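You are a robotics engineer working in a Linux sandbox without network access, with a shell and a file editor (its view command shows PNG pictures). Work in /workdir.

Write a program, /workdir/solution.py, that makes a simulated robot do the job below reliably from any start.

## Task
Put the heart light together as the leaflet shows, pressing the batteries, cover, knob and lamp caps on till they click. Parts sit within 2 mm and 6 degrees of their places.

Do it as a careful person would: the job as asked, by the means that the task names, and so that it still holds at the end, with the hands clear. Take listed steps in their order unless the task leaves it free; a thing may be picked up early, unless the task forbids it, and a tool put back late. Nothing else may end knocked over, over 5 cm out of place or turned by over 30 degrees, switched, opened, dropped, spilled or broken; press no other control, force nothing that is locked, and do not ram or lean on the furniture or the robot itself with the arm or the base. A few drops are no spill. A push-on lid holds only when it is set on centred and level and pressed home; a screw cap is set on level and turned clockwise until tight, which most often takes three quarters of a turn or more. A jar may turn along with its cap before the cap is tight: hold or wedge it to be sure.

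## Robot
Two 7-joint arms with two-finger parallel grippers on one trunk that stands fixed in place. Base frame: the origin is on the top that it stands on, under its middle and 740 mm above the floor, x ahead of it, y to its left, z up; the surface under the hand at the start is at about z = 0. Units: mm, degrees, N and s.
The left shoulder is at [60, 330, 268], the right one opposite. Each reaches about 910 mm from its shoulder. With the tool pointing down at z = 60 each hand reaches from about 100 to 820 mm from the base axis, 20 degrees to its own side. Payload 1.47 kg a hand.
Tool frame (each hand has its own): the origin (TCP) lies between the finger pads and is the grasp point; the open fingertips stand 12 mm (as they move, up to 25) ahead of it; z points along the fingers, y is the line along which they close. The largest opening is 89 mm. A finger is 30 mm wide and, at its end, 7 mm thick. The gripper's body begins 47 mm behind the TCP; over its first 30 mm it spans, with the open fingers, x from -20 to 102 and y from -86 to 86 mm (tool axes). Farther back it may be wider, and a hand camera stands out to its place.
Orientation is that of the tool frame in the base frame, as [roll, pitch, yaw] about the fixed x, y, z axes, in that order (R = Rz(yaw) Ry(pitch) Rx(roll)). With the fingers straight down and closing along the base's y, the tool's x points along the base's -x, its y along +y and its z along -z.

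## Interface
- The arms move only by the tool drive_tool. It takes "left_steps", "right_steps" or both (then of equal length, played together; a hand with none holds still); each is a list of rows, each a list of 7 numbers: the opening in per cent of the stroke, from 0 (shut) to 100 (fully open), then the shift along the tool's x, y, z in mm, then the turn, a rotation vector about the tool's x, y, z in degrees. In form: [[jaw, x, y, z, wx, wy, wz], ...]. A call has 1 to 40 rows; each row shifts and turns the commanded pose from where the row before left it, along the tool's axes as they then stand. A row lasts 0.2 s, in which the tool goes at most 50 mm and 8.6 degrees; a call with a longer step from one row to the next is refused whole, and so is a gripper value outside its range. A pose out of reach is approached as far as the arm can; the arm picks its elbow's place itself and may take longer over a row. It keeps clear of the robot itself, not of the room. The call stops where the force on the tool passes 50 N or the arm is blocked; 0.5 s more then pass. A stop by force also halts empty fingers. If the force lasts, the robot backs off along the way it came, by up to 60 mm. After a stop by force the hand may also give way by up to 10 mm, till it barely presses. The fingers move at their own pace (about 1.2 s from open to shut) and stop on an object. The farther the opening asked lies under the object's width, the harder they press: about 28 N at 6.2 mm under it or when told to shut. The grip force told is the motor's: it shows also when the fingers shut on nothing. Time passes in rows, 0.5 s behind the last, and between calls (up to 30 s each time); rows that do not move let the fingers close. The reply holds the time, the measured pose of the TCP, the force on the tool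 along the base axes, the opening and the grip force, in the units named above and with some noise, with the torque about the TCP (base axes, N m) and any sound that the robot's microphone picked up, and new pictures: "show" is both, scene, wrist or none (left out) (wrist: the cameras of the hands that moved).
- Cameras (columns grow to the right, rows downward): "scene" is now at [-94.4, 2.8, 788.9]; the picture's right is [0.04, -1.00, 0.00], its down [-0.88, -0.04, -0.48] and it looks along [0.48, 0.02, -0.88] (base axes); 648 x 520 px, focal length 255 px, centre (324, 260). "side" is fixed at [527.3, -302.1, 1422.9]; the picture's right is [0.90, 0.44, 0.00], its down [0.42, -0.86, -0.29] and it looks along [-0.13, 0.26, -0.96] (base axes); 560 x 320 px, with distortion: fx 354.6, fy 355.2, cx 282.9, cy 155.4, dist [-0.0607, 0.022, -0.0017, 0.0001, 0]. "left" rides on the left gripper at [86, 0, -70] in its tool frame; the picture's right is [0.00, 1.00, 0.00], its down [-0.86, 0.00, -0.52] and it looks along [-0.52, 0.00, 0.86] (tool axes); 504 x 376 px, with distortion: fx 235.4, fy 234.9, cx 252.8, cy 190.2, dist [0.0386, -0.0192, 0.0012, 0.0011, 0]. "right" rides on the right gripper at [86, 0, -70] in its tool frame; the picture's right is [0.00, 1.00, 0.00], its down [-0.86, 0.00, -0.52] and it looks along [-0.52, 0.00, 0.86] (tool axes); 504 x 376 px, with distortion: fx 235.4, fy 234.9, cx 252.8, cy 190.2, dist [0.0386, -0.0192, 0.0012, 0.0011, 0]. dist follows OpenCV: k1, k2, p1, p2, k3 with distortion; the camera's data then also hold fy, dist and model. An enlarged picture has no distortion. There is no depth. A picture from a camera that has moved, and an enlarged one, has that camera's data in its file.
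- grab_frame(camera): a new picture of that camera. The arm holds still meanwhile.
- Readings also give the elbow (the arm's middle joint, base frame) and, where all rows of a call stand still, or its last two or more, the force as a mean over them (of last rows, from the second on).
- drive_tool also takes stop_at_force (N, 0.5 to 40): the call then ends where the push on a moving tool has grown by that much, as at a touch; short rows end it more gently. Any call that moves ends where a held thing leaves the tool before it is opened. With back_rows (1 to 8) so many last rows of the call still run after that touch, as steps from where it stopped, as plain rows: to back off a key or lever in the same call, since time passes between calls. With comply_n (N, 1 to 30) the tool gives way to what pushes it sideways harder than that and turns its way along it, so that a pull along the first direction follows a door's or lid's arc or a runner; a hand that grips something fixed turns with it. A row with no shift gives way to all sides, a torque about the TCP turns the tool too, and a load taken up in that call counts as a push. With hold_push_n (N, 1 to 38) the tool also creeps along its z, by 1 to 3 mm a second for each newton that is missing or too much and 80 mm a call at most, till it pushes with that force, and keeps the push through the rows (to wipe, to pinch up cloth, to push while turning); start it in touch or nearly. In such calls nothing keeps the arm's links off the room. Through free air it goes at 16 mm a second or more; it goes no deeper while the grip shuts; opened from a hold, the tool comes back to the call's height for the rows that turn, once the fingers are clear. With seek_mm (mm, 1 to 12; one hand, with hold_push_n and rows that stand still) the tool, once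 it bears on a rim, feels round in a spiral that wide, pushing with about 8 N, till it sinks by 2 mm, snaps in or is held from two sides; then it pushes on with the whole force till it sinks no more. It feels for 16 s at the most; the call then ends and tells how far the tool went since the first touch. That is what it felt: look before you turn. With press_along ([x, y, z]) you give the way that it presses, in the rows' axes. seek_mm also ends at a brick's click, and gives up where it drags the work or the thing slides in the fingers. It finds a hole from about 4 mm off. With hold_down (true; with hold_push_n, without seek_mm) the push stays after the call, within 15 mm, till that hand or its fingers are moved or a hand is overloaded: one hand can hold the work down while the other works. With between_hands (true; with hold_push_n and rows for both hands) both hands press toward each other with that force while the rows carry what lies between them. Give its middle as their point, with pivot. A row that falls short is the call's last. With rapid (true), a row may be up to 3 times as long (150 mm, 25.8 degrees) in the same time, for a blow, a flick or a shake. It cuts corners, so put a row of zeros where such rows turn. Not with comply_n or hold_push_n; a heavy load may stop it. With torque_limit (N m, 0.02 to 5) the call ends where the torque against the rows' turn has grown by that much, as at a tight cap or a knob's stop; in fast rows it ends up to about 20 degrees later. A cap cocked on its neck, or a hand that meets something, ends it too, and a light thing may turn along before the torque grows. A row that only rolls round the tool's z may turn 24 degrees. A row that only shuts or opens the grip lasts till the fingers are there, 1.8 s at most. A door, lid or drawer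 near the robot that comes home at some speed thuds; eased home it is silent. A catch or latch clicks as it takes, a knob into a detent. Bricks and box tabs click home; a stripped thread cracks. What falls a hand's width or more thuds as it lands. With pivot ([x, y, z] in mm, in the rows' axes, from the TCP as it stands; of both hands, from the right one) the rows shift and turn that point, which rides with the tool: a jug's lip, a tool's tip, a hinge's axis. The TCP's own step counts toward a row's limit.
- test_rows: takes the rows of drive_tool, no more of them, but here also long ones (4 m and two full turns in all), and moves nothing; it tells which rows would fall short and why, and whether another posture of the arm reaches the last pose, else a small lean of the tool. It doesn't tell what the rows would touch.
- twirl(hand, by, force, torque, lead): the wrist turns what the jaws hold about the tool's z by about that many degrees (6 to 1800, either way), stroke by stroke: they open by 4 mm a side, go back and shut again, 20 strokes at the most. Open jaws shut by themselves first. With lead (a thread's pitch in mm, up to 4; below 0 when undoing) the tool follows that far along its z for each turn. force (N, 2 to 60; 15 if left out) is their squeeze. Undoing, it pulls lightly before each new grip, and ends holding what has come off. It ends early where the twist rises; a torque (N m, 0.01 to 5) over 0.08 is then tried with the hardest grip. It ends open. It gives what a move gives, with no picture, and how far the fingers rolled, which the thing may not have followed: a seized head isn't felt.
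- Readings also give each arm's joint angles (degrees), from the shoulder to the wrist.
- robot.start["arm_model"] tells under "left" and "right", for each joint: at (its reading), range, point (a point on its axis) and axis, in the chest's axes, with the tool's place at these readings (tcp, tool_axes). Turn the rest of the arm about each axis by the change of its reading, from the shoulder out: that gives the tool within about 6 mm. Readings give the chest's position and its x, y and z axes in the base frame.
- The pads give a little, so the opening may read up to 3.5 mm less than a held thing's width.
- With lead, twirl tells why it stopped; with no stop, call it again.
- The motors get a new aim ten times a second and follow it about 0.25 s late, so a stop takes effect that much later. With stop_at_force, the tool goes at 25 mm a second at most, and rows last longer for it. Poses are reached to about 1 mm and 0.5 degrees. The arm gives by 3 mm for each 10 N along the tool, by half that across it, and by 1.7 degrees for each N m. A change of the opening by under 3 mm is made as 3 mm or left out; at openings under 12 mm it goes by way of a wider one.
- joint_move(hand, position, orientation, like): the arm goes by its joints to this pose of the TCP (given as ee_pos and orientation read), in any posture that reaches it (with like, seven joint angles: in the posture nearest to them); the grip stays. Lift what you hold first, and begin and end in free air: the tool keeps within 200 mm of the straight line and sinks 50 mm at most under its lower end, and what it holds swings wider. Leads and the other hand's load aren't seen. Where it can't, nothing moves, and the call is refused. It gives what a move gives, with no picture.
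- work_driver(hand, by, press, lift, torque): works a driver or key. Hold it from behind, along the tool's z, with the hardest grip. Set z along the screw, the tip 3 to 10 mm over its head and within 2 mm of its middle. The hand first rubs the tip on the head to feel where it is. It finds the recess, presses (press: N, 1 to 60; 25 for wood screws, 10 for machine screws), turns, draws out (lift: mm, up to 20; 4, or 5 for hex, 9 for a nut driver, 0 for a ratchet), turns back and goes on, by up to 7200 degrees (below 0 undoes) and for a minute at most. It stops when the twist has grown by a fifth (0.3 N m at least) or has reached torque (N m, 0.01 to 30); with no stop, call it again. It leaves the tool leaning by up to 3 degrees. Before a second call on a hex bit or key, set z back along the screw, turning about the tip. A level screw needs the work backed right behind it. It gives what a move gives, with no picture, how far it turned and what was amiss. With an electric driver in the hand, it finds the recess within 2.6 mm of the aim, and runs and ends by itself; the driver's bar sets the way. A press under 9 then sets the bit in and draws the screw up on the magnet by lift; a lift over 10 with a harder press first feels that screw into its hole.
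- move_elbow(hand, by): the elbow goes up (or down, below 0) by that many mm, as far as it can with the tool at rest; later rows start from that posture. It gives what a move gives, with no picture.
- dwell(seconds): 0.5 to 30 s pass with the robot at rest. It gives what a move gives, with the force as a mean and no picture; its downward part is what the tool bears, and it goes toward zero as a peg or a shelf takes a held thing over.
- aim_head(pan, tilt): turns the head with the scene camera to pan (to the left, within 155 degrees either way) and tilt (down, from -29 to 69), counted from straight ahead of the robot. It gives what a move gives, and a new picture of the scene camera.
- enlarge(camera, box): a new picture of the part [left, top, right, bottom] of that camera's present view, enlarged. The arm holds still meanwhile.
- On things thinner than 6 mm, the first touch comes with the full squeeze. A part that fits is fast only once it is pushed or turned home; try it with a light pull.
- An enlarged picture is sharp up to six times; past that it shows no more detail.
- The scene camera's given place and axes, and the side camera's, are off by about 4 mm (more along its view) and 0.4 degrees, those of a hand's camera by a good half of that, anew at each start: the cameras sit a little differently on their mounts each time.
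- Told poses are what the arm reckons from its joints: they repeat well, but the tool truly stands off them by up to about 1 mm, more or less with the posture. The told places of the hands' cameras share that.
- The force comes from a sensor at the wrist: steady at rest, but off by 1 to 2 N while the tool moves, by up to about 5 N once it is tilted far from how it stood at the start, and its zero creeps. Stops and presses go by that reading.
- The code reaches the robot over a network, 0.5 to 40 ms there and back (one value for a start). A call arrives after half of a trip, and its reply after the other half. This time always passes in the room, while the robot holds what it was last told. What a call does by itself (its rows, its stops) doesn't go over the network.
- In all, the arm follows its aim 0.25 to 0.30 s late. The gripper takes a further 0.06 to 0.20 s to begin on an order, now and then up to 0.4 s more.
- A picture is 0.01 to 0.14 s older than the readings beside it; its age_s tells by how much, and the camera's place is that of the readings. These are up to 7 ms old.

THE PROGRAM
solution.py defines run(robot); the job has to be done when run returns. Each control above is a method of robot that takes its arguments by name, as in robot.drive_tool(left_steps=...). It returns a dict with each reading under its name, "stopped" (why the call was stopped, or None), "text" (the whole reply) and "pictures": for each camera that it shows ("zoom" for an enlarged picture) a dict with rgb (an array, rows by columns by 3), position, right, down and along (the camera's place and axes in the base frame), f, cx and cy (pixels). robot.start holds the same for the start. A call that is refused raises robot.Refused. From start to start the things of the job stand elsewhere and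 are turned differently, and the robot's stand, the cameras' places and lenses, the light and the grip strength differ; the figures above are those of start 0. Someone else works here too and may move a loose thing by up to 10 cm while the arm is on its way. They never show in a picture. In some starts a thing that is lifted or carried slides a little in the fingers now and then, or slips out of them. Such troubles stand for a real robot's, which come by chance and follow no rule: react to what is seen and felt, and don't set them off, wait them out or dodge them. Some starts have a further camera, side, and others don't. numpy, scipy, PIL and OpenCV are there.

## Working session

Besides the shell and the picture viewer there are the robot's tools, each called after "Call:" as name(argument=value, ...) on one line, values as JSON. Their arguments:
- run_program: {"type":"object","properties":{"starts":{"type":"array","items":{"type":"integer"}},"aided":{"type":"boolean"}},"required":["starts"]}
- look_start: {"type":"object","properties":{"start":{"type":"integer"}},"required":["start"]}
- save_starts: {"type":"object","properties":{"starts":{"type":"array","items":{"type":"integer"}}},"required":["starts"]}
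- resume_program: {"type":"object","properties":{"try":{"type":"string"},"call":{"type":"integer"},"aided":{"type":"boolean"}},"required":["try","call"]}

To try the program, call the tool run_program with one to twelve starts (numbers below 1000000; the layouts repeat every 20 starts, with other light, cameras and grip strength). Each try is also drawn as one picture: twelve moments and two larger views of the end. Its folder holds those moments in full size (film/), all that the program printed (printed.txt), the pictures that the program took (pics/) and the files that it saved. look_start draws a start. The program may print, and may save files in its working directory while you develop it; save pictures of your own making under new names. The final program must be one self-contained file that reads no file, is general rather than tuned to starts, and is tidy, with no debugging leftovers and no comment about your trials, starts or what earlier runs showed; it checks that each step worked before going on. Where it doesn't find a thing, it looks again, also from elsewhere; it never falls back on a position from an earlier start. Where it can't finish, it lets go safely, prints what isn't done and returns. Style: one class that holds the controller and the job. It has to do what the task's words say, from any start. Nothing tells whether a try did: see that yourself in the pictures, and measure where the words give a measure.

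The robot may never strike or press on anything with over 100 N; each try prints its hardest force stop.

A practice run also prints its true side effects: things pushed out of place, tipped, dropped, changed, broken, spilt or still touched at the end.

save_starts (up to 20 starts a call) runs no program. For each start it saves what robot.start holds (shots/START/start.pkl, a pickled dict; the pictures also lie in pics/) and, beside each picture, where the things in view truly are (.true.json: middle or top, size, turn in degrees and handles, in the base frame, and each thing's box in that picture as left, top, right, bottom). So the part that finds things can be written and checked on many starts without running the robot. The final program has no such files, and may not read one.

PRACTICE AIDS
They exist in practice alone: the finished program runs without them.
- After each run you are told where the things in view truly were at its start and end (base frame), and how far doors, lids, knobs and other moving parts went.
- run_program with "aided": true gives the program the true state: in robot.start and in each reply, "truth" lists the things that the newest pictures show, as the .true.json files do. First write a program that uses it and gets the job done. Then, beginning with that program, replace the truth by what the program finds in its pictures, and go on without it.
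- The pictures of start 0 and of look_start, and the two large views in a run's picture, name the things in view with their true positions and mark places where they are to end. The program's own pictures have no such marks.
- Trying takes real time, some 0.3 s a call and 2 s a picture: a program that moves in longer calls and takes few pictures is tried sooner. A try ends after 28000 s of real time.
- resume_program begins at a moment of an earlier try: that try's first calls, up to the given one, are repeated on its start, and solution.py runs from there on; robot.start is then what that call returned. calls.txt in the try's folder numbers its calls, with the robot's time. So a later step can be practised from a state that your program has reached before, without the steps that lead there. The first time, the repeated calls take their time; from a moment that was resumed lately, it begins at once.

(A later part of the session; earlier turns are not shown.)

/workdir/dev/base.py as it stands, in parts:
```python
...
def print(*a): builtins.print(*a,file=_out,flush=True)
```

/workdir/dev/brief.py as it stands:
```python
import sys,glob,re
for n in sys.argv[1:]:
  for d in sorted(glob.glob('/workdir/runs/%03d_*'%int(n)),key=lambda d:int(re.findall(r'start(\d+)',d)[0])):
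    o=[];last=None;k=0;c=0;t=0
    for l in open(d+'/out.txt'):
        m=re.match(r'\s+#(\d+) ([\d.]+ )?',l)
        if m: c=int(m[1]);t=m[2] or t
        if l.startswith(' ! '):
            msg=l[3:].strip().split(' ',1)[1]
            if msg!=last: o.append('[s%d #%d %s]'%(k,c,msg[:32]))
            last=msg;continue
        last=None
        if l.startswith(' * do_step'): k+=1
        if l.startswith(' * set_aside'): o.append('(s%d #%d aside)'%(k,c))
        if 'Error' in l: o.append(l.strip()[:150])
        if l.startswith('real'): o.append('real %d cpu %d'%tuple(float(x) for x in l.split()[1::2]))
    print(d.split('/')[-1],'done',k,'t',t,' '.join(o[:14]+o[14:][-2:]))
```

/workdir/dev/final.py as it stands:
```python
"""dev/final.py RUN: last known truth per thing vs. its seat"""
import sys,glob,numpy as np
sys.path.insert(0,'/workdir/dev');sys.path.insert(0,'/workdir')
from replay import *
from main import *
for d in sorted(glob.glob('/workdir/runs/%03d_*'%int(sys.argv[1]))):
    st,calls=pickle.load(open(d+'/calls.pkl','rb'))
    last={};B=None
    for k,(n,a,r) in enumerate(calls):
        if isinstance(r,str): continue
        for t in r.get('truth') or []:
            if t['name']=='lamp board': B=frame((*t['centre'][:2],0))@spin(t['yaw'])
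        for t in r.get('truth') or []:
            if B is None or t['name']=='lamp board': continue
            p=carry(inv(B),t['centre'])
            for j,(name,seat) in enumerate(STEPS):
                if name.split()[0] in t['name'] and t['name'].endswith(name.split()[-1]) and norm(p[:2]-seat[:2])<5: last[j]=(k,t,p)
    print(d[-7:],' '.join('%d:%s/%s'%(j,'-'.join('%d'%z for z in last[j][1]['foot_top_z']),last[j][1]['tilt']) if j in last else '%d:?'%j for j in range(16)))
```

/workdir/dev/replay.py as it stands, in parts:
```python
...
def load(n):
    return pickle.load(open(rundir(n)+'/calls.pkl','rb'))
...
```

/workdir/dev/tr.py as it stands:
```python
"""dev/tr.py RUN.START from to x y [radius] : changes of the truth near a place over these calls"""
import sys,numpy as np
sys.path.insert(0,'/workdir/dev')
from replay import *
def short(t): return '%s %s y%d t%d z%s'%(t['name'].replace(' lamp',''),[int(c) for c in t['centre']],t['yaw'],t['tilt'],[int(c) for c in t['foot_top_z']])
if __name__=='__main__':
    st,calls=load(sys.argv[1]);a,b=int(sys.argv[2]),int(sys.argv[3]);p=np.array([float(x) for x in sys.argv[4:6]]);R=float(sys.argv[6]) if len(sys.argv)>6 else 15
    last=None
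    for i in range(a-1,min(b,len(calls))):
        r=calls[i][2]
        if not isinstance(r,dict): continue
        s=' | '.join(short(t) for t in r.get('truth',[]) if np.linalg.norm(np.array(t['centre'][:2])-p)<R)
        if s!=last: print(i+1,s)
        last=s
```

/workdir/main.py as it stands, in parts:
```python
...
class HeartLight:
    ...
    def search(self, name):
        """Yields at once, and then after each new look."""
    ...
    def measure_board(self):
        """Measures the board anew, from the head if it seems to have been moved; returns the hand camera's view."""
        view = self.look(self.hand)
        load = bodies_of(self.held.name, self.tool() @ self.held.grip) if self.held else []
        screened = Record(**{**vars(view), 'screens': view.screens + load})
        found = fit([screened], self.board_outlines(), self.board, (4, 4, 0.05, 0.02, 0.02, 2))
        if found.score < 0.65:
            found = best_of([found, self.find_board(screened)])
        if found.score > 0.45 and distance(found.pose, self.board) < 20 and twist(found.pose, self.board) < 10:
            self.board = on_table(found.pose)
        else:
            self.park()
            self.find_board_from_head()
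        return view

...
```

Call:
run_program(starts=[75,76,78,80,83,84,85,87,94,1001,1002,1006], aided=true)

```text
start 75: the program ran to its end; ended at 861 s after 594 calls; force stops 0; side effects: none; picture: runs/023_start75/film.png
truly, at the start (base frame, mm): lamp board middle [397.0, -70.0, 21.0], turned -91.0 degrees; red card heart middle [433.0, 194.0, 17.0], turned -90.0 degrees; silver card heart middle [419.0, -339.0, 17.0], turned -87.0 degrees; orange battery middle [355.0, 350.0, 12.0], turned -90.0 degrees; orange battery middle [273.0, 364.0, 11.0], turned 9.0 degrees; pink battery cover middle [280.0, -500.0, 21.0], turned -50.0 degrees; black knob middle [364.0, -524.0, 14.0], turned -97.0 degrees; red lamp cap middle [105.0, 234.0, 10.0], turned -136.0 degrees; red lamp cap middle [494.0, -508.0, 16.0], turned 9.0 degrees; white lamp cap middle [262.0, -376.0, 16.0], turned 19.0 degrees; white lamp cap middle [305.0, -367.0, 16.0], turned 116.0 degrees; white lamp cap middle [279.0, 290.0, 16.0], turned -90.0 degrees; white lamp cap middle [187.0, 121.0, 10.0], turned 97.0 degrees; yellow lamp cap middle [456.0, 350.0, 16.0], turned -3.0 degrees; yellow lamp cap middle [280.0, -423.0, 16.0], turned 76.0 degrees; yellow lamp cap middle [156.0, 177.0, 10.0], turned -120.0 degrees
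truly, at the end (base frame, mm): lamp board middle [397.0, -70.0, 21.0], turned -91.0 degrees; red card heart middle [396.0, -70.0, 25.0], turned -91.0 degrees; silver card heart middle [396.0, -69.0, 30.0], turned -91.0 degrees; orange battery middle [416.0, -70.0, 31.0], turned -91.0 degrees; orange battery middle [390.0, -70.0, 31.0], turned -91.0 degrees; pink battery cover middle [403.0, -70.0, 37.0], turned 89.0 degrees; black knob middle [318.0, -157.0, 33.0], turned -37.0 degrees; red lamp cap middle [319.0, -69.0, 43.0], turned -155.0 degrees; red lamp cap middle [447.0, -71.0, 43.0], turned 9.0 degrees; white lamp cap middle [450.0, 8.0, 43.0], turned 40.0 degrees; white lamp cap middle [360.0, -33.0, 43.0], turned -124.0 degrees; white lamp cap middle [359.0, -105.0, 43.0], turned 150.0 degrees; white lamp cap middle [448.0, -150.0, 43.0], turned 57.0 degrees; yellow lamp cap middle [474.0, -31.0, 43.0], turned -43.0 degrees; yellow lamp cap middle [473.0, -111.0, 43.0], turned 136.0 degrees; yellow lamp cap middle [400.0, 2.0, 43.0], turned -160.0 degrees
knob: it is not where it was seen; looking again.
The heart light is put together.

start 76: the program ran to its end; ended at 790 s after 545 calls; force stops 0; side effects: none; picture: runs/023_start76/film.png
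truly, at the start (base frame, mm): lamp board middle [396.0, 34.0, 21.0], turned -95.0 degrees; red card heart middle [419.0, 285.0, 17.0], turned -90.0 degrees; silver card heart middle [418.0, -225.0, 17.0], turned -90.0 degrees; orange battery middle [475.0, 422.0, 11.0], turned -13.0 degrees; orange battery middle [373.0, 462.0, 11.0], turned -70.0 degrees; pink battery cover middle [357.0, -383.0, 21.0], turned 171.0 degrees; black knob middle [519.0, -400.0, 14.0], turned -48.0 degrees; red lamp cap middle [195.0, 333.0, 10.0], turned -178.0 degrees; red lamp cap middle [294.0, -366.0, 16.0], turned -15.0 degrees; white lamp cap middle [305.0, -220.0, 16.0], turned -16.0 degrees; white lamp cap middle [296.0, -323.0, 16.0], turned 110.0 degrees; white lamp cap middle [277.0, 393.0, 16.0], turned -66.0 degrees; white lamp cap middle [217.0, 291.0, 10.0], turned 169.0 degrees; yellow lamp cap middle [447.0, 474.0, 16.0], turned 154.0 degrees; yellow lamp cap middle [504.0, -354.0, 16.0], turned 53.0 degrees; yellow lamp cap middle [176.0, 231.0, 10.0], turned 159.0 degrees
truly, at the end (base frame, mm): lamp board middle [396.0, 34.0, 21.0], turned -95.0 degrees; red card heart middle [394.0, 34.0, 25.0], turned -95.0 degrees; silver card heart middle [395.0, 33.0, 30.0], turned -95.0 degrees; orange battery middle [415.0, 32.0, 31.0], turned -95.0 degrees; orange battery middle [389.0, 35.0, 31.0], turned -95.0 degrees; pink battery cover middle [402.0, 33.0, 37.0], turned -95.0 degrees; black knob middle [311.0, -47.0, 33.0], turned 15.0 degrees; red lamp cap middle [318.0, 41.0, 43.0], turned -138.0 degrees; red lamp cap middle [446.0, 30.0, 43.0], turned 44.0 degrees; white lamp cap middle [441.0, -49.0, 43.0], turned 24.0 degrees; white lamp cap middle [361.0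, 73.0, 43.0], turned -150.0 degrees; white lamp cap middle [455.0, 108.0, 43.0], turned -104.0 degrees; white lamp cap middle [355.0, 1.0, 43.0], turned -131.0 degrees; yellow lamp cap middle [475.0, 67.0, 43.0], turned 95.0 degrees; yellow lamp cap middle [468.0, -13.0, 43.0], turned 91.0 degrees; yellow lamp cap middle [404.0, 105.0, 43.0], turned 139.0 degrees
The heart light is put together.

start 78: the program ran to its end; ended at 1080 s after 776 calls; force stops 0; side effects: none; picture: runs/023_start78/film.png
truly, at the start (base frame, mm): lamp board middle [381.0, 27.0, 21.0], turned -90.0 degrees; red card heart middle [419.0, 285.0, 17.0], turned -90.0 degrees; silver card heart middle [418.0, -225.0, 17.0], turned -90.0 degrees; orange battery middle [335.0, 490.0, 9.0], turned 98.0 degrees; orange battery middle [315.0, 421.0, 11.0], turned 174.0 degrees; pink battery cover middle [331.0, -401.0, 21.0], turned -124.0 degrees; black knob middle [511.0, -366.0, 14.0], turned 109.0 degrees; red lamp cap middle [73.0, 208.0, 10.0], turned 40.0 degrees; red lamp cap middle [403.0, -427.0, 13.0], turned -160.0 degrees; white lamp cap middle [456.0, -354.0, 16.0], turned 84.0 degrees; white lamp cap middle [260.0, -288.0, 16.0], turned 7.0 degrees; white lamp cap middle [265.0, 380.0, 16.0], turned -90.0 degrees; white lamp cap middle [216.0, 292.0, 10.0], turned -66.0 degrees; yellow lamp cap middle [223.0, 427.0, 14.0], turned 97.0 degrees; yellow lamp cap middle [302.0, -216.0, 16.0], turned -101.0 degrees; yellow lamp cap middle [173.0, 239.0, 10.0], turned -49.0 degrees
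truly, at the end (base frame, mm): lamp board middle [381.0, 27.0, 21.0], turned -90.0 degrees; red card heart middle [380.0, 28.0, 25.0], turned -90.0 degrees; silver card heart middle [379.0, 27.0, 30.0], turned -90.0 degrees; orange battery middle [374.0, 27.0, 31.0], turned -90.0 degrees; orange battery middle [400.0, 27.0, 31.0], turned -90.0 degrees; pink battery cover middle [387.0, 27.0, 37.0], turned -90.0 degrees; black knob middle [303.0, -61.0, 33.0], turned 160.0 degrees; red lamp cap middle [303.0, 27.0, 43.0], turned 60.0 degrees; red lamp cap middle [431.0, 27.0, 43.0], turned -59.0 degrees; white lamp cap middle [433.0, 106.0, 43.0], turned 145.0 degrees; white lamp cap middle [343.0, -9.0, 43.0], turned 7.0 degrees; white lamp cap middle [433.0, -52.0, 43.0], turned -112.0 degrees; white lamp cap middle [343.0, 63.0, 43.0], turned -73.0 degrees; yellow lamp cap middle [383.0, 99.0, 43.0], turned 43.0 degrees; yellow lamp cap middle [383.0, -45.0, 43.0], turned -61.0 degrees; yellow lamp cap middle [457.0, 67.0, 43.0], turned -32.0 degrees
red cap: the arm was stopped on its way; looking again.
white cap: it is not where it was seen; looking again.
The heart light is put together.

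start 80: the program ran to its end; ended at 947 s after 677 calls; force stops 0; side effects: none; picture: runs/023_start80/film.png
truly, at the start (base frame, mm): lamp board middle [400.0, 32.0, 21.0], turned -90.0 degrees; red card heart middle [419.0, 285.0, 17.0], turned -90.0 degrees; silver card heart middle [418.0, -225.0, 17.0], turned -90.0 degrees; orange battery middle [436.0, 413.0, 11.0], turned -24.0 degrees; orange battery middle [452.0, 465.0, 11.0], turned -173.0 degrees; pink battery cover middle [345.0, -377.0, 21.0], turned -90.0 degrees; black knob middle [480.0, -365.0, 14.0], turned 37.0 degrees; red lamp cap middle [156.0, 281.0, 10.0], turned 149.0 degrees; red lamp cap middle [271.0, -399.0, 16.0], turned 4.0 degrees; white lamp cap middle [305.0, -141.0, 16.0], turned -95.0 degrees; white lamp cap middle [233.0, -328.0, 16.0], turned 159.0 degrees; white lamp cap middle [218.0, 393.0, 10.0], turned 175.0 degrees; white lamp cap middle [176.0, 337.0, 10.0], turned 173.0 degrees; yellow lamp cap middle [303.0, 447.0, 16.0], turned -117.0 degrees; yellow lamp cap middle [283.0, -208.0, 16.0], turned 138.0 degrees; yellow lamp cap middle [284.0, 344.0, 16.0], turned 1.0 degrees
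truly, at the end (base frame, mm): lamp board middle [400.0, 32.0, 21.0], turned -90.0 degrees; red card heart middle [399.0, 32.0, 25.0], turned -90.0 degrees; silver card heart middle [398.0, 32.0, 30.0], turned -89.0 degrees; orange battery middle [419.0, 32.0, 31.0], turned -90.0 degrees; orange battery middle [393.0, 32.0, 31.0], turned -90.0 degrees; pink battery cover middle [406.0, 32.0, 37.0], turned -90.0 degrees; black knob middle [322.0, -57.0, 33.0], turned 97.0 degrees; red lamp cap middle [322.0, 31.0, 43.0], turned 115.0 degrees; red lamp cap middle [450.0, 32.0, 43.0], turned 4.0 degrees; white lamp cap middle [362.0, -4.0, 43.0], turned -95.0 degrees; white lamp cap middle [452.0, -47.0, 43.0], turned 179.0 degrees; white lamp cap middle [361.0, 68.0, 43.0], turned 152.0 degrees; white lamp cap middle [451.0, 111.0, 43.0], turned 166.0 degrees; yellow lamp cap middle [475.0, 72.0, 43.0], turned -175.0 degrees; yellow lamp cap middle [402.0, -40.0, 43.0], turned 166.0 degrees; yellow lamp cap middle [401.0, 104.0, 43.0], turned -39.0 degrees
knob: it is not where it was seen; looking again.
knob: it is not where it was seen; looking again.
The heart light is put together.

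start 83: the program ran to its end; ended at 962 s after 675 calls; force stops 0; side effects: none; picture: runs/023_start83/film.png
truly, at the start (base frame, mm): lamp board middle [359.0, 28.0, 21.0], turned -9.0 degrees; red card heart middle [369.0, 285.0, 17.0], turned -90.0 degrees; silver card heart middle [368.0, -225.0, 17.0], turned -90.0 degrees; orange battery middle [315.0, 447.0, 13.0], turned 9.0 degrees; orange battery middle [408.0, 470.0, 11.0], turned 129.0 degrees; pink battery cover middle [311.0, -380.0, 21.0], turned -63.0 degrees; black knob middle [396.0, -427.0, 8.0], turned 135.0 degrees; red lamp cap middle [86.0, 228.0, 10.0], turned 35.0 degrees; red lamp cap middle [466.0, -468.0, 10.0], turned 13.0 degrees; white lamp cap middle [215.0, -155.0, 16.0], turned -90.0 degrees; white lamp cap middle [244.0, -292.0, 16.0], turned -128.0 degrees; white lamp cap middle [215.0, 380.0, 16.0], turned -90.0 degrees; white lamp cap middle [238.0, 267.0, 16.0], turned 44.0 degrees; yellow lamp cap middle [201.0, 428.0, 16.0], turned -57.0 degrees; yellow lamp cap middle [232.0, -249.0, 16.0], turned 41.0 degrees; yellow lamp cap middle [135.0, 249.0, 10.0], turned -23.0 degrees
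truly, at the end (base frame, mm): lamp board middle [359.0, 28.0, 21.0], turned -10.0 degrees; red card heart middle [359.0, 27.0, 25.0], turned -9.0 degrees; silver card heart middle [358.0, 27.0, 30.0], turned -9.0 degrees; orange battery middle [358.0, 21.0, 31.0], turned -9.0 degrees; orange battery middle [362.0, 47.0, 31.0], turned -10.0 degrees; pink battery cover middle [360.0, 34.0, 37.0], turned -9.0 degrees; black knob middle [433.0, -63.0, 33.0], turned 96.0 degrees; red lamp cap middle [367.0, 77.0, 43.0], turned 17.0 degrees; red lamp cap middle [346.0, -49.0, 43.0], turned 42.0 degrees; white lamp cap middle [317.0, -3.0, 43.0], turned -114.0 degrees; white lamp cap middle [289.0, 92.0, 43.0], turned -107.0 degrees; white lamp cap middle [445.0, 66.0, 43.0], turned -77.0 degrees; white lamp cap middle [388.0, -15.0, 43.0], turned 40.0 degrees; yellow lamp cap middle [332.0, 110.0, 43.0], turned -137.0 degrees; yellow lamp cap middle [288.0, 42.0, 43.0], turned 61.0 degrees; yellow lamp cap middle [411.0, 96.0, 43.0], turned 13.0 degrees
white cap: it is not where it was seen; looking again.
The heart light is put together.

start 84: the program ran to its end; ended at 797 s after 566 calls; force stops 0; side effects: none; picture: runs/023_start84/film.png
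truly, at the start (base frame, mm): lamp board middle [382.0, -124.0, 21.0], turned -92.0 degrees; red card heart middle [419.0, 135.0, 17.0], turned -90.0 degrees; silver card heart middle [418.0, -375.0, 17.0], turned -90.0 degrees; orange battery middle [276.0, 292.0, 11.0], turned -164.0 degrees; orange battery middle [453.0, 303.0, 11.0], turned 119.0 degrees; pink battery cover middle [409.0, -554.0, 21.0], turned -3.0 degrees; black knob middle [494.0, -579.0, 8.0], turned -46.0 degrees; red lamp cap middle [186.0, 176.0, 10.0], turned -87.0 degrees; red lamp cap middle [327.0, -578.0, 10.0], turned -163.0 degrees; white lamp cap middle [265.0, -305.0, 16.0], turned -90.0 degrees; white lamp cap middle [265.0, -470.0, 16.0], turned -90.0 degrees; white lamp cap middle [279.0, 242.0, 16.0], turned -73.0 degrees; white lamp cap middle [273.0, 183.0, 16.0], turned -10.0 degrees; yellow lamp cap middle [380.0, 336.0, 10.0], turned -12.0 degrees; yellow lamp cap middle [278.0, -432.0, 16.0], turned 88.0 degrees; yellow lamp cap middle [79.0, 81.0, 10.0], turned 103.0 degrees
truly, at the end (base frame, mm): lamp board middle [382.0, -124.0, 21.0], turned -92.0 degrees; red card heart middle [381.0, -123.0, 25.0], turned -92.0 degrees; silver card heart middle [381.0, -123.0, 30.0], turned -92.0 degrees; orange battery middle [375.0, -123.0, 31.0], turned -92.0 degrees; orange battery middle [401.0, -124.0, 31.0], turned -92.0 degrees; pink battery cover middle [388.0, -124.0, 37.0], turned 88.0 degrees; black knob middle [301.0, -209.0, 33.0], turned 14.0 degrees; red lamp cap middle [304.0, -121.0, 43.0], turned -127.0 degrees; red lamp cap middle [432.0, -125.0, 43.0], turned -63.0 degrees; white lamp cap middle [343.0, -158.0, 43.0], turned -90.0 degrees; white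 lamp cap middle [437.0, -46.0, 43.0], turned -67.0 degrees; white lamp cap middle [345.0, -86.0, 43.0], turned -74.0 degrees; white lamp cap middle [432.0, -204.0, 43.0], turned -54.0 degrees; yellow lamp cap middle [386.0, -52.0, 43.0], turned 8.0 degrees; yellow lamp cap middle [382.0, -196.0, 43.0], turned 148.0 degrees; yellow lamp cap middle [457.0, -166.0, 43.0], turned 43.0 degrees
silver heart: it slipped out of the fingers; looking again.
white cap: it is not where it was seen; looking again.
yellow cap: it is not where it was seen; looking again.
The heart light is put together.

start 85: the program ran to its end; ended at 1016 s after 724 calls; force stops 0; side effects: none; picture: runs/023_start85/film.png
truly, at the start (base frame, mm): lamp board middle [408.0, -118.0, 21.0], turned -96.0 degrees; red card heart middle [427.0, 140.0, 17.0], turned -88.0 degrees; silver card heart middle [418.0, -375.0, 17.0], turned -90.0 degrees; orange battery middle [478.0, 276.0, 11.0], turned 54.0 degrees; orange battery middle [479.0, 340.0, 10.0], turned 66.0 degrees; pink battery cover middle [350.0, -564.0, 21.0], turned 72.0 degrees; black knob middle [513.0, -541.0, 14.0], turned -146.0 degrees; red lamp cap middle [257.0, 152.0, 16.0], turned 89.0 degrees; red lamp cap middle [424.0, -520.0, 16.0], turned -106.0 degrees; white lamp cap middle [272.0, -323.0, 16.0], turned -79.0 degrees; white lamp cap middle [241.0, -473.0, 16.0], turned 93.0 degrees; white lamp cap middle [219.0, 223.0, 10.0], turned -137.0 degrees; white lamp cap middle [185.0, 105.0, 10.0], turned -89.0 degrees; yellow lamp cap middle [235.0, 283.0, 16.0], turned 142.0 degrees; yellow lamp cap middle [292.0, -439.0, 16.0], turned -176.0 degrees; yellow lamp cap middle [169.0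, 45.0, 10.0], turned 161.0 degrees
truly, at the end (base frame, mm): lamp board middle [408.0, -118.0, 21.0], turned -96.0 degrees; red card heart middle [406.0, -118.0, 25.0], turned -96.0 degrees; silver card heart middle [406.0, -118.0, 30.0], turned -96.0 degrees; orange battery middle [426.0, -120.0, 31.0], turned -96.0 degrees; orange battery middle [401.0, -117.0, 32.0], turned -96.0 degrees; pink battery cover middle [414.0, -119.0, 37.0], turned 84.0 degrees; black knob middle [321.0, -197.0, 33.0], turned -86.0 degrees; red lamp cap middle [330.0, -110.0, 43.0], turned 70.0 degrees; red lamp cap middle [457.0, -123.0, 43.0], turned -107.0 degrees; white lamp cap middle [468.0, -45.0, 43.0], turned -58.0 degrees; white lamp cap middle [451.0, -202.0, 43.0], turned 28.0 degrees; white lamp cap middle [374.0, -78.0, 43.0], turned 144.0 degrees; white lamp cap middle [366.0, -150.0, 43.0], turned 148.0 degrees; yellow lamp cap middle [487.0, -86.0, 43.0], turned 101.0 degrees; yellow lamp cap middle [479.0, -166.0, 43.0], turned -116.0 degrees; yellow lamp cap middle [417.0, -46.0, 43.0], turned 122.0 degrees
battery: it is not where it was seen; looking again.
knob: it is not where it was seen; looking again.
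The heart light is put together.

start 87: the program ran to its end; ended at 815 s after 570 calls; force stops 0; side effects: none; picture: runs/023_start87/film.png
truly, at the start (base frame, mm): lamp board middle [397.0, -114.0, 21.0], turned -91.0 degrees; red card heart middle [419.0, 135.0, 17.0], turned -90.0 degrees; silver card heart middle [418.0, -375.0, 17.0], turned -90.0 degrees; orange battery middle [492.0, 317.0, 11.0], turned 22.0 degrees; orange battery middle [382.0, 314.0, 12.0], turned -59.0 degrees; pink battery cover middle [418.0, -555.0, 21.0], turned 137.0 degrees; black knob middle [512.0, -562.0, 14.0], turned 31.0 degrees; red lamp cap middle [171.0, 54.0, 10.0], turned -15.0 degrees; red lamp cap middle [336.0, -578.0, 10.0], turned -133.0 degrees; white lamp cap middle [265.0, -305.0, 16.0], turned -90.0 degrees; white lamp cap middle [280.0, -483.0, 16.0], turned 2.0 degrees; white lamp cap middle [244.0, 216.0, 16.0], turned -155.0 degrees; white lamp cap middle [285.0, 113.0, 16.0], turned 147.0 degrees; yellow lamp cap middle [436.0, 320.0, 16.0], turned -27.0 degrees; yellow lamp cap middle [278.0, -433.0, 16.0], turned -72.0 degrees; yellow lamp cap middle [261.0, 47.0, 16.0], turned 85.0 degrees
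truly, at the end (base frame, mm): lamp board middle [397.0, -114.0, 21.0], turned -91.0 degrees; red card heart middle [396.0, -113.0, 25.0], turned -91.0 degrees; silver card heart middle [396.0, -114.0, 30.0], turned -91.0 degrees; orange battery middle [416.0, -114.0, 31.0], turned -91.0 degrees; orange battery middle [390.0, -114.0, 31.0], turned -91.0 degrees; pink battery cover middle [403.0, -114.0, 37.0], turned -90.0 degrees; black knob middle [318.0, -200.0, 33.0], turned 91.0 degrees; red lamp cap middle [320.0, -112.0, 43.0], turned -56.0 degrees; red lamp cap middle [447.0, -115.0, 43.0], turned -35.0 degrees; white lamp cap middle [359.0, -149.0, 43.0], turned -90.0 degrees; white lamp cap middle [451.0, -36.0, 43.0], turned 61.0 degrees; white lamp cap middle [360.0, -77.0, 43.0], turned -134.0 degrees; white lamp cap middle [448.0, -194.0, 43.0], turned 88.0 degrees; yellow lamp cap middle [473.0, -155.0, 43.0], turned -65.0 degrees; yellow lamp cap middle [474.0, -75.0, 43.0], turned 14.0 degrees; yellow lamp cap middle [401.0, -42.0, 43.0], turned 66.0 degrees
knob: it is not where it was seen; looking again.
knob: it is not where it was seen; looking again.
white cap: it is not where it was seen; looking again.
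white cap: it is not where it was seen; looking again.
The heart light is put together.

start 94: the program ran to its end; ended at 1260 s after 852 calls; force stops 0; side effects: none; picture: runs/023_start94/film.png
truly, at the start (base frame, mm): lamp board middle [302.0, -122.0, 21.0], turned -5.0 degrees; red card heart middle [378.0, 134.0, 17.0], turned -89.0 degrees; silver card heart middle [364.0, -380.0, 17.0], turned -92.0 degrees; orange battery middle [412.0, 289.0, 11.0], turned 148.0 degrees; orange battery middle [167.0, 286.0, 5.0], turned -90.0 degrees; pink battery cover middle [170.0, -539.0, 20.0], turned -32.0 degrees; black knob middle [417.0, -526.0, 14.0], turned -115.0 degrees; red lamp cap middle [132.0, 164.0, 10.0], turned -93.0 degrees; red lamp cap middle [427.0, -571.0, 16.0], turned -175.0 degrees; white lamp cap middle [213.0, -305.0, 16.0], turned -92.0 degrees; white lamp cap middle [230.0, -512.0, 16.0], turned -68.0 degrees; white lamp cap middle [232.0, 245.0, 16.0], turned 100.0 degrees; white lamp cap middle [96.0, 76.0, 10.0], turned -74.0 degrees; yellow lamp cap middle [257.0, 374.0, 10.0], turned 167.0 degrees; yellow lamp cap middle [210.0, -415.0, 16.0], turned -92.0 degrees; yellow lamp cap middle [239.0, 59.0, 16.0], turned -22.0 degrees
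truly, at the end (base frame, mm): lamp board middle [302.0, -122.0, 21.0], turned -5.0 degrees; red card heart middle [302.0, -123.0, 25.0], turned -5.0 degrees; silver card heart middle [302.0, -124.0, 30.0], turned -5.0 degrees; orange battery middle [304.0, -103.0, 31.0], turned -5.0 degrees; pink battery cover middle [303.0, -116.0, 37.0], turned -5.0 degrees; black knob middle [383.0, -208.0, 33.0], turned -75.0 degrees; red lamp cap middle [295.0, -200.0, 43.0], turned -152.0 degrees; red lamp cap middle [307.0, -72.0, 43.0], turned -75.0 degrees; white lamp cap middle [263.0, -157.0, 43.0], turned -162.0 degrees; white lamp cap middle [228.0, -63.0, 43.0], turned 32.0 degrees; white lamp cap middle [386.0, -78.0, 43.0], turned 60.0 degrees; white lamp cap middle [334.0, -163.0, 43.0], turned -94.0 degrees; yellow lamp cap middle [269.0, -43.0, 43.0], turned 144.0 degrees; yellow lamp cap middle [231.0, -114.0, 43.0], turned -12.0 degrees; yellow lamp cap middle [374.0, -127.0, 43.0], turned -60.0 degrees; yellow lamp cap middle [349.0, -50.0, 43.0], turned 109.0 degrees
red heart: it slipped out of the fingers; looking again.
white cap: it is not where it was seen; looking again.
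The heart light is put together.

start 1001: the program ran to its end; ended at 863 s after 610 calls; force stops 0; side effects: none; picture: runs/023_start1001/film.png
truly, at the start (base frame, mm): lamp board middle [354.0, -84.0, 21.0], turned -90.0 degrees; red card heart middle [419.0, 185.0, 17.0], turned -90.0 degrees; silver card heart middle [418.0, -325.0, 17.0], turned -90.0 degrees; orange battery middle [369.0, 312.0, 11.0], turned 1.0 degrees; orange battery middle [243.0, 411.0, 5.0], turned -140.0 degrees; pink battery cover middle [373.0, -507.0, 21.0], turned -136.0 degrees; black knob middle [468.0, -494.0, 14.0], turned -95.0 degrees; red lamp cap middle [274.0, 174.0, 16.0], turned 151.0 degrees; red lamp cap middle [286.0, -505.0, 16.0], turned 146.0 degrees; white lamp cap middle [269.0, -381.0, 16.0], turned 41.0 degrees; white lamp cap middle [234.0, -430.0, 16.0], turned 162.0 degrees; white lamp cap middle [265.0, 280.0, 16.0], turned -90.0 degrees; white lamp cap middle [136.0, 105.0, 10.0], turned -13.0 degrees; yellow lamp cap middle [443.0, 327.0, 16.0], turned 3.0 degrees; yellow lamp cap middle [290.0, -440.0, 16.0], turned 84.0 degrees; yellow lamp cap middle [124.0, 175.0, 10.0], turned -131.0 degrees
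truly, at the end (base frame, mm): lamp board middle [354.0, -83.0, 21.0], turned -90.0 degrees; red card heart middle [353.0, -83.0, 25.0], turned -90.0 degrees; silver card heart middle [353.0, -84.0, 30.0], turned -90.0 degrees; orange battery middle [373.0, -83.0, 31.0], turned -90.0 degrees; orange battery middle [347.0, -83.0, 31.0], turned -90.0 degrees; pink battery cover middle [360.0, -83.0, 37.0], turned -90.0 degrees; black knob middle [276.0, -171.0, 33.0], turned -34.0 degrees; red lamp cap middle [276.0, -83.0, 43.0], turned 131.0 degrees; red lamp cap middle [404.0, -83.0, 43.0], turned 166.0 degrees; white lamp cap middle [316.0, -119.0, 43.0], turned 81.0 degrees; white lamp cap middle [406.0, -162.0, 43.0], turned -78.0 degrees; white lamp cap middle [406.0, -4.0, 43.0], turned -111.0 degrees; white lamp cap middle [316.0, -47.0, 43.0], turned -133.0 degrees; yellow lamp cap middle [430.0, -43.0, 43.0], turned -56.0 degrees; yellow lamp cap middle [430.0, -123.0, 43.0], turned 144.0 degrees; yellow lamp cap middle [356.0, -11.0, 43.0], turned -91.0 degrees
white cap: the fingers met something on their way down; looking again.
white cap: the fingers met something on their way down; looking again.
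yellow cap: the fingers met something on their way down; looking again.
The heart light is put together.

start 1002: the program ran to its end; ended at 1139 s after 819 calls; force stops 0; side effects: none; picture: runs/023_start1002/film.png
truly, at the start (base frame, mm): lamp board middle [253.0, -76.0, 21.0], turned -86.0 degrees; red card heart middle [325.0, 186.0, 17.0], turned -89.0 degrees; silver card heart middle [318.0, -325.0, 17.0], turned -90.0 degrees; orange battery middle [244.0, 339.0, 12.0], turned -89.0 degrees; orange battery middle [387.0, 372.0, 11.0], turned -178.0 degrees; pink battery cover middle [247.0, -531.0, 19.0], turned 118.0 degrees; black knob middle [319.0, -528.0, 8.0], turned -116.0 degrees; red lamp cap middle [83.0, 219.0, 10.0], turned 51.0 degrees; red lamp cap middle [169.0, -514.0, 16.0], turned -2.0 degrees; white lamp cap middle [193.0, -262.0, 16.0], turned 150.0 degrees; white lamp cap middle [160.0, 298.0, 16.0], turned -99.0 degrees; white lamp cap middle [57.0, 148.0, 10.0], turned -165.0 degrees; yellow lamp cap middle [200.0, 352.0, 16.0], turned -62.0 degrees; yellow lamp cap middle [305.0, -463.0, 16.0], turned -104.0 degrees; yellow lamp cap middle [41.0, 205.0, 10.0], turned -130.0 degrees; yellow lamp cap middle [165.0, -310.0, 16.0], turned -90.0 degrees
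truly, at the end (base frame, mm): lamp board middle [253.0, -76.0, 21.0], turned -86.0 degrees; red card heart middle [252.0, -76.0, 25.0], turned -86.0 degrees; silver card heart middle [253.0, -77.0, 30.0], turned -86.0 degrees; orange battery middle [246.0, -77.0, 31.0], turned -86.0 degrees; orange battery middle [272.0, -75.0, 31.0], turned -87.0 degrees; pink battery cover middle [259.0, -76.0, 37.0], turned -86.0 degrees; black knob middle [181.0, -169.0, 33.0], turned 31.0 degrees; red lamp cap middle [175.0, -82.0, 43.0], turned -60.0 degrees; red lamp cap middle [303.0, -73.0, 43.0], turned 38.0 degrees; white lamp cap middle [218.0, -115.0, 43.0], turned 29.0 degrees; white lamp cap middle [311.0, -152.0, 43.0], turned 63.0 degrees; white lamp cap middle [300.0, 6.0, 43.0], turned -153.0 degrees; white lamp cap middle [213.0, -43.0, 43.0], turned -125.0 degrees; yellow lamp cap middle [326.0, -31.0, 43.0], turned 159.0 degrees; yellow lamp cap middle [332.0, -111.0, 43.0], turned -44.0 degrees; yellow lamp cap middle [250.0, -4.0, 43.0], turned 157.0 degrees
knob: the arm was stopped on its way; looking again.
The heart light is put together.

start 1006: the program ran to its end; ended at 1200 s after 926 calls; force stops 0; side effects: none; picture: runs/023_start1006/film.png
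truly, at the start (base frame, mm): lamp board middle [345.0, -27.0, 21.0], turned -174.0 degrees; red card heart middle [369.0, 235.0, 17.0], turned -90.0 degrees; silver card heart middle [368.0, -275.0, 17.0], turned -90.0 degrees; orange battery middle [343.0, 415.0, 11.0], turned 156.0 degrees; orange battery middle [238.0, 465.0, 5.0], turned -48.0 degrees; pink battery cover middle [295.0, -427.0, 21.0], turned -90.0 degrees; black knob middle [394.0, -451.0, 14.0], turned -60.0 degrees; red lamp cap middle [229.0, 180.0, 16.0], turned 174.0 degrees; red lamp cap middle [231.0, -451.0, 16.0], turned -76.0 degrees; white lamp cap middle [237.0, -216.0, 16.0], turned -49.0 degrees; white lamp cap middle [215.0, -370.0, 16.0], turned -90.0 degrees; white lamp cap middle [214.0, 347.0, 16.0], turned -111.0 degrees; white lamp cap middle [185.0, 270.0, 16.0], turned 40.0 degrees; yellow lamp cap middle [258.0, 407.0, 16.0], turned -62.0 degrees; yellow lamp cap middle [215.0, -315.0, 16.0], turned -90.0 degrees; yellow lamp cap middle [37.0, 201.0, 10.0], turned -48.0 degrees
truly, at the end (base frame, mm): lamp board middle [345.0, -27.0, 21.0], turned -174.0 degrees; red card heart middle [346.0, -26.0, 25.0], turned -174.0 degrees; silver card heart middle [345.0, -26.0, 30.0], turned -174.0 degrees; orange battery middle [348.0, -46.0, 31.0], turned -174.0 degrees; orange battery middle [345.0, -20.0, 32.0], turned -174.0 degrees; pink battery cover middle [346.0, -33.0, 37.0], turned 6.0 degrees; black knob middle [249.0, 41.0, 33.0], turned 20.0 degrees; red lamp cap middle [337.0, 50.0, 43.0], turned 164.0 degrees; red lamp cap middle [351.0, -77.0, 43.0], turned 24.0 degrees; white lamp cap middle [377.0, 15.0, 43.0], turned -29.0 degrees; white lamp cap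 middle [430.0, -70.0, 43.0], turned -108.0 degrees; white lamp cap middle [273.0, -88.0, 43.0], turned -130.0 degrees; white lamp cap middle [305.0, 7.0, 43.0], turned 157.0 degrees; yellow lamp cap middle [394.0, -98.0, 43.0], turned -143.0 degrees; yellow lamp cap middle [274.0, -37.0, 43.0], turned -74.0 degrees; yellow lamp cap middle [417.0, -21.0, 43.0], turned -41.0 degrees
red cap: it is not where it was seen; looking again.
yellow cap: the fingers met something on their way down; looking again.
The heart light is put together.
```

```bash
cd /workdir; for d in runs/023_*; do echo -n "${d#runs/023_} "; grep -h "HEAD" $d/out.txt | sed 's/ *HEAD//' | tr '\n' '|'; echo; done; python3 dev/final.py 23 | cut -c1-75; python3 dev/brief.py 23 | grep -o "^023_start[0-9]*\|\[s[0-9]* #[0-9]* the [a-z]*" | tr '\n' ' '
```

```text
start1001  2 0.87 7/0.0| 3 0.86 6/0.3| 4 0.87 7/0.0| 5 0.85 7/0.0| 6 0.84 7/0.1| 10 0.84 7/0.0| 14 0.84 6/0.1|
start1002  2 0.97 7/0.2| 3 0.96 6/0.2| 4 0.96 7/0.2| 5 0.94 7/0.2| 6 0.94 7/0.2| 10 0.95 6/0.3| 14 0.92 6/0.3|
start1006  2 0.98 4/0.0| 3 0.99 5/0.1| 4 0.99 4/0.1| 5 0.95 4/0.3| 6 0.95 4/0.1| 10 0.95 4/0.3| 14 0.93 5/0.0|
start75  2 0.87 10/0.2| 3 0.83 11/0.1| 4 0.86 11/0.3| 5 0.81 12/0.4| 6 0.82 11/0.3| 10 0.82 11/0.4| 14 0.80 11/0.3|
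start76  2 0.94 4/0.5| 3 0.94 4/0.5| 4 0.94 2/0.1| 5 0.92 2/0.1| 6 0.91 1/0.0| 10 0.92 2/0.1| 14 0.91 2/0.0|
start78  2 0.92 12/0.4| 3 0.91 12/0.3| 4 0.91 12/0.2| 5 0.86 13/0.1| 6 0.87 13/0.1| 10 0.88 13/0.2| 14 0.86 13/0.2|
start80  2 0.80 11/0.5| 3 0.71 12/0.7| 4 0.74 12/0.5| 5 0.67 11/0.4| 6 0.65 11/0.5| 10 0.65 10/0.6| 14 0.67 10/0.6|
start83  2 0.78 4/0.2| 3 0.71 5/0.0| 4 0.72 5/0.1| 5 0.63 5/0.2| 6 0.64 4/0.3| 10 0.64 4/0.2| 14 0.64 4/0.1|
start84  2 0.97 4/0.1| 3 0.97 3/0.2| 4 0.97 4/0.1| 5 0.94 3/0.0| 6 0.94 3/0.1| 10 0.94 3/0.0| 14 0.92 3/0.1|
start85  2 0.93 10/0.6| 3 0.92 10/0.6| 4 0.94 10/0.2| 5 0.90 10/0.2| 6 0.90 10/0.4| 10 0.90 10/0.0| 14 0.88 10/0.0|
start87  2 0.90 8/0.0| 3 0.79 8/0.0| 4 0.80 8/0.1| 5 0.79 8/0.1| 6 0.79 8/0.2| 10 0.79 8/0.2| 14 0.77 8/0.1|
start94  2 0.79 10/0.3| 3 0.68 10/0.1| 4 0.67 9/0.1| 5 0.69 9/0.1| 6 0.63 8/0.1| 10 0.62 9/0.1| 14 0.63 11/0.1|
art1001 0:24-38/25 1:25-38/163 2:22-27/0 3:27-32/0 4:22-52/0 5:25-41/0 6:33
art1002 0:25-37/11 1:26-37/0 2:22-27/0 3:27-32/0 4:22-52/0 5:25-41/0 6:33-5
art1006 0:26-37/2 1:27-38/176 2:22-27/0 3:27-32/0 4:22-52/0 5:25-41/0 6:33-
start75 0:25-38/17 1:25-37/11 2:22-27/0 3:27-32/0 4:22-52/0 5:25-41/0 6:33-
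start76 0:25-38/20 1:25-37/11 2:22-27/0 3:27-32/0 4:22-52/0 5:25-41/0 6:33-
start78 0:26-37/3 1:25-38/13 2:22-27/0 3:27-32/0 4:22-52/0 5:25-41/0 6:33-5
start80 0:24-38/27 1:26-37/1 2:22-27/0 3:27-32/0 4:22-52/0 5:25-41/0 6:33-5
start83 0:25-37/9 1:25-37/9 2:22-27/0 3:27-32/0 4:22-52/0 5:25-41/0 6:33-53
start84 0:25-38/12 1:25-37/11 2:22-27/0 3:27-32/0 4:22-52/0 5:25-41/0 6:33-
start85 0:24-39/137 1:25-38/18 2:22-27/0 3:27-32/0 4:22-52/0 5:25-41/0 6:33
start87 0:25-37/9 1:25-38/13 2:22-27/0 3:27-32/0 4:22-52/0 5:25-41/0 6:33-5
start94 0:24-39/47 1:24-39/151 2:22-27/0 3:27-32/0 4:22-52/0 5:25-41/0 6:33
023_start75 023_start76 023_start78 [s6 #232 the arm 023_start80 023_start83 023_start84 023_start85 023_start87 023_start94 023_start1001 [s9 #344 the fingers [s9 #359 the fingers [s14 #537 the fingers 023_start1002 [s5 #238 the arm 023_start1006 [s12 #501 the fingers 
```

```bash
cd /workdir && sed -i 's/distance(found.pose, self.board) < 20 and/distance(found.pose, self.board) < 35 and/' main.py && grep -c "self.board) < 35" main.py; n=$(grep -n "do_step battery" runs/023_start1006/out.txt | sed -n 2p | cut -d: -f1); sed -n "$((n-18)),$((n))p" runs/023_start1006/out.txt | sed 's/  */ /g; s/ q \[[^]]*\]//' | cut -c1-190; python3 dev/tr.py 23.1006 60 260 345 -20 12 | tail -8; cat dev/final.py; python3 -c "
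import json;d=json.load(open('shots/0/pics/000_scene.true.json'))
print([x for x in (d if isinstance(d,list) else d.get('things',d)) if 'battery' in str(x)][0])" 2>&1 | tail -1
```

```text
1
 * measure_board -> <pose=[258.13 -25.5 147.18] h96.3 t148.6 n=108>
 board [344.63 -26.85 0. ] h-173.7 t0.0 score 0.93 
 * measure_held -> <pose=[342.99 -19.63 55.61] h-173.8 t0.6 score=0.95>
 grip [ 1.55 0.14 21.98] z [-0.01 0. -1. ] x [ 1. -0. -0.01]
 * line_up [-0.40, -7.30, 30.60] -> [345.51 -19.54 52.6 ] h-173.7 t179.3
 #110 159.2 drive l {'stop_at_force': 5} [345.0, -19.2, 66.4] [-180.0, 0.6, -173.8] F [0.3, -0.2, -0.2] w 10.4 28.3 
 #111 162.9 drive l {'stop_at_force': 9} [345.1, -20.0, 56.8] [-180.0, 0.6, -173.8] F [-0.3, -0.1, 0.2] w 10.4 27.7 ['stopped in row 15 (left hand): TOUCH']
 #112 164.2 drive l [345.3, -19.3, 56.6] [-180.0, 0.6, -173.8] F [0.1, 0.5, 0.0] w 18.4 0.0 
 #113 165.4 drive l [345.0, -19.3, 76.8] [-179.9, 0.6, -173.8] F [0.0, -0.2, -0.2] w 18.4 0.0 
 #114 166.2 drive l [344.4, -19.4, 70.6] [180.0, 0.1, -173.8] F [0.1, -0.2, 0.0] w 18.4 0.1 
 #115 167.7 drive l [344.4, -19.4, 70.6] [180.0, 0.1, -173.8] F [0.0, -0.1, -0.1] w 0.0 20.0 
 #116 170.1 drive l {'stop_at_force': 3} [344.4, -19.8, 64.5] [180.0, 0.1, -173.8] F [-0.2, 0.4, 0.9] w 0.0 20.7 ['stopped in row 9 (left hand): TOUCH']
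 #117 171.9 drive l [344.2, -18.1, 61.4] [-179.5, 0.3, -173.7] F [2.2, -1.4, 6.7] w 0.0 21.1 ['heard: snap']
 #118 173.7 drive l [344.7, -19.4, 63.8] [-180.0, 0.1, -173.8] F [0.2, 0.4, -0.1] w 0.0 20.5 
 * bear_down [ 0. -0.1 -0.1] -> None
 #119 174.4 drive l [344.2, -19.2, 72.2] [-180.0, 0.1, -173.8] F [0.3, 0.2, -0.4] w 0.0 20.4 
 * press_home battery [-0.40, -7.30, 30.60] -> None
 * set_in [-0.40, -7.30, 30.60] -> True
 * do_step battery [-0.40, -7.30, 30.60] -> None
143 lamp board [346, -27, 21] y-174 t0 z[0, 42] | red card heart [345, -26, 27] y-174 t0 z[24, 29] | orange battery [345, -20, 32] y-174 t176 z[27, 38]
144 lamp board [346, -27, 21] y-174 t0 z[0, 42] | red card heart [345, -26, 25] y-174 t0 z[22, 27] | orange battery [345, -20, 32] y-174 t176 z[27, 38]
167 lamp board [346, -27, 21] y-174 t0 z[0, 42] | red card heart [345, -26, 25] y-174 t0 z[22, 27] | silver card heart [344, -26, 57] y-174 t0 z[53, 60] | orange battery [345, -20, 32] y-174 t176 z[27, 38]
169 lamp board [346, -27, 21] y-174 t0 z[0, 42] | red card heart [345, -26, 25] y-174 t0 z[22, 27] | silver card heart [344, -27, 57] y-174 t0 z[53, 60] | orange battery [345, -20, 32] y-174 t176 z[27, 38]
170 lamp board [346, -27, 21] y-174 t0 z[0, 42] | red card heart [345, -26, 25] y-174 t0 z[22, 27] | silver card heart [345, -25, 54] y-174 t0 z[51, 58] | orange battery [345, -20, 32] y-174 t176 z[27, 38]
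171 lamp board [346, -27, 21] y-174 t0 z[0, 42] | red card heart [345, -26, 25] y-174 t0 z[22, 27] | silver card heart [345, -26, 32] y-174 t0 z[28, 35] | orange battery [345, -20, 32] y-174 t176 z[27, 38]
172 lamp board [346, -27, 21] y-174 t0 z[0, 42] | red card heart [346, -26, 25] y-174 t0 z[22, 27] | silver card heart [345, -26, 30] y-174 t0 z[27, 32] | orange battery [345, -20, 32] y-174 t176 z[27, 38]
232 lamp board [345, -27, 21] y-174 t0 z[0, 42] | red card heart [345, -26, 25] y-174 t0 z[22, 27] | silver card heart [345, -26, 30] y-174 t0 z[27, 32] | orange battery [345, -20, 32] y-174 t176 z[27, 38]
"""dev/final.py RUN: last known truth per thing vs. its seat"""
import sys,glob,numpy as np
sys.path.insert(0,'/workdir/dev');sys.path.insert(0,'/workdir')
from replay import *
from main import *
for d in sorted(glob.glob('/workdir/runs/%03d_*'%int(sys.argv[1]))):
    st,calls=pickle.load(open(d+'/calls.pkl','rb'))
    last={};B=None
    for k,(n,a,r) in enumerate(calls):
        if isinstance(r,str): continue
        for t in r.get('truth') or []:
            if t['name']=='lamp board': B=frame((*t['centre'][:2],0))@spin(t['yaw'])
        for t in r.get('truth') or []:
            if B is None or t['name']=='lamp board': continue
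            p=carry(inv(B),t['centre'])
            for j,(name,seat) in enumerate(STEPS):
                if name.split()[0] in t['name'] and t['name'].endswith(name.split()[-1]) and norm(p[:2]-seat[:2])<5: last[j]=(k,t,p)
    print(d[-7:],' '.join('%d:%s/%s'%(j,'-'.join('%d'%z for z in last[j][1]['foot_top_z']),last[j][1]['tilt']) if j in last else '%d:?'%j for j in range(16)))
{'name': 'orange battery', 'centre': [436.0, 413.0, 11.0], 'size': [44.0, 10.0, 11.0], 'yaw': -24.0, 'tilt': 0, 'foot_top_z': [6.0, 17.0], 'box': [213, 226, 223, 237]}
```

```bash
cd /workdir; python3 - <<'E'
import glob,re
rows=[]
for f in sorted(glob.glob('runs/02[1-3]*/out.txt')):
    k=0
    for l in open(f):
        if 'do_step battery' in l: k+=1
        if k>=2: break
        if 'heard: snap' in l:
            v=re.findall(r'\[([-\d., ]+)\]',l);z=float(v[0].split(',')[2]);F=float(v[2].split(',')[2]);w=float(re.search(r' w ([\d.]+)',l)[1])
            rows.append((F,round(z-24.6-5.25,1),f[5:-8].replace('_start','.'),k,w))
for r in sorted(rows): print('%.0fN %.1f %s/%d%s'%(r[0],r[1],r[2][1:],r[3],' held' if r[4]>5 else ''),end=' | ')
E
echo; cat dev/x_press.py | head -30; cat start0/pics/000_scene.json | head -40
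```

```text
3N 30.9 22.72/0 | 3N 31.0 22.86/0 | 4N 30.9 22.86/1 | 4N 30.6 22.69/0 | 4N 30.9 22.70/0 | 4N 31.1 23.1006/0 | 4N 30.8 21.56/1 | 4N 30.9 22.71/1 | 4N 30.9 23.1001/0 | 4N 30.9 23.78/1 | 5N 31.1 21.55/0 | 5N 30.4 21.56/0 | 5N 30.4 23.94/1 | 5N 32.0 23.85/1 | 5N 30.8 23.83/1 | 5N 31.2 22.79/0 | 5N 30.9 22.81/0 | 5N 30.6 21.58/1 | 5N 30.9 22.77/1 | 5N 30.9 23.75/0 | 5N 30.5 21.60/0 | 5N 30.0 23.94/0 | 5N 31.0 23.80/1 | 6N 30.9 23.83/0 | 6N 31.1 21.64/1 | 6N 30.8 22.72/1 | 6N 30.8 21.64/0 | 6N 31.5 21.58/0 | 6N 30.8 22.77/0 | 7N 30.8 21.55/1 | 7N 31.9 21.62/0 | 7N 30.5 21.65/0 | 7N 30.5 22.82/1 | 7N 30.8 22.82/0 | 7N 30.9 21.62/1 | 7N 31.5 23.1006/1 | 7N 30.5 21.60/1 | 7N 30.4 21.61/0 | 8N 30.9 23.84/1 | 8N 29.9 23.1001/1 | 8N 30.4 22.68/1 | 8N 30.6 23.1002/1 | 8N 30.4 21.61/1 | 11N 30.6 23.87/1 | 11N 30.8 22.68/0 | 11N 31.5 23.85/0 | 12N 30.5 21.67/0 | 12N 30.6 23.75/1 | 12N 30.8 22.74/0 | 12N 30.5 23.87/0 | 13N 30.9 22.81/1 | 14N 30.5 21.63/1 | 14N 30.1 22.71/0 | 14N 30.4 23.84/0 | 14N 30.8 22.74/1 | 14N 30.1 21.57/0 | 14N 30.2 22.70/1 | 14N 30.5 23.78/0 | 15N 30.4 21.59/1 | 15N 30.4 21.65/1 | 15N 30.4 21.63/0 | 16N 30.4 23.1002/0 | 16N 30.0 22.69/1 | 16N 30.0 22.79/1 | 16N 30.5 22.73/0 | 16N 31.0 23.76/1 | 16N 30.6 23.80/0 | 17N 31.1 23.76/0 | 18N 30.8 21.59/0 | 19N 30.4 22.73/1 | 
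def _job(robot):
    h='right'
    def go(d,n=1,**k):
        R=Rotation.from_euler('xyz',go.r[h+'_orientation'],degrees=True).as_matrix()
        v=R.T@np.array(d,float)/n
        go.r=r=robot.drive_tool(**{h+'_steps':[[0,*v,0,0,0]]*n+[[0]*7]*4},**k)
        print(np.round(d,1),r[h+'_ee_pos'],r[h+'_orientation'],r[h+'_ft_force'],r.get('heard'),r['stopped'])
        return r
    go.r=robot.start
    go((0,0,-5),3)
    go((0,0,-13),6)
    for i in range(6):
        go((-1.6,-1.2,0),1)
    for i in range(3):
        go((-1.6,-1.2,-3),1)
    go((14.4,10.8,30),8)
{"position": [-94.4, 2.8, 788.9], "right": [0.0424, -0.9991, 0.0], "down": [-0.8765, -0.0372, -0.48], "along": [0.4795, 0.0204, -0.8773], "f": 254.8, "cx": 324.0, "cy": 260.0, "age_s": 0.039}
```

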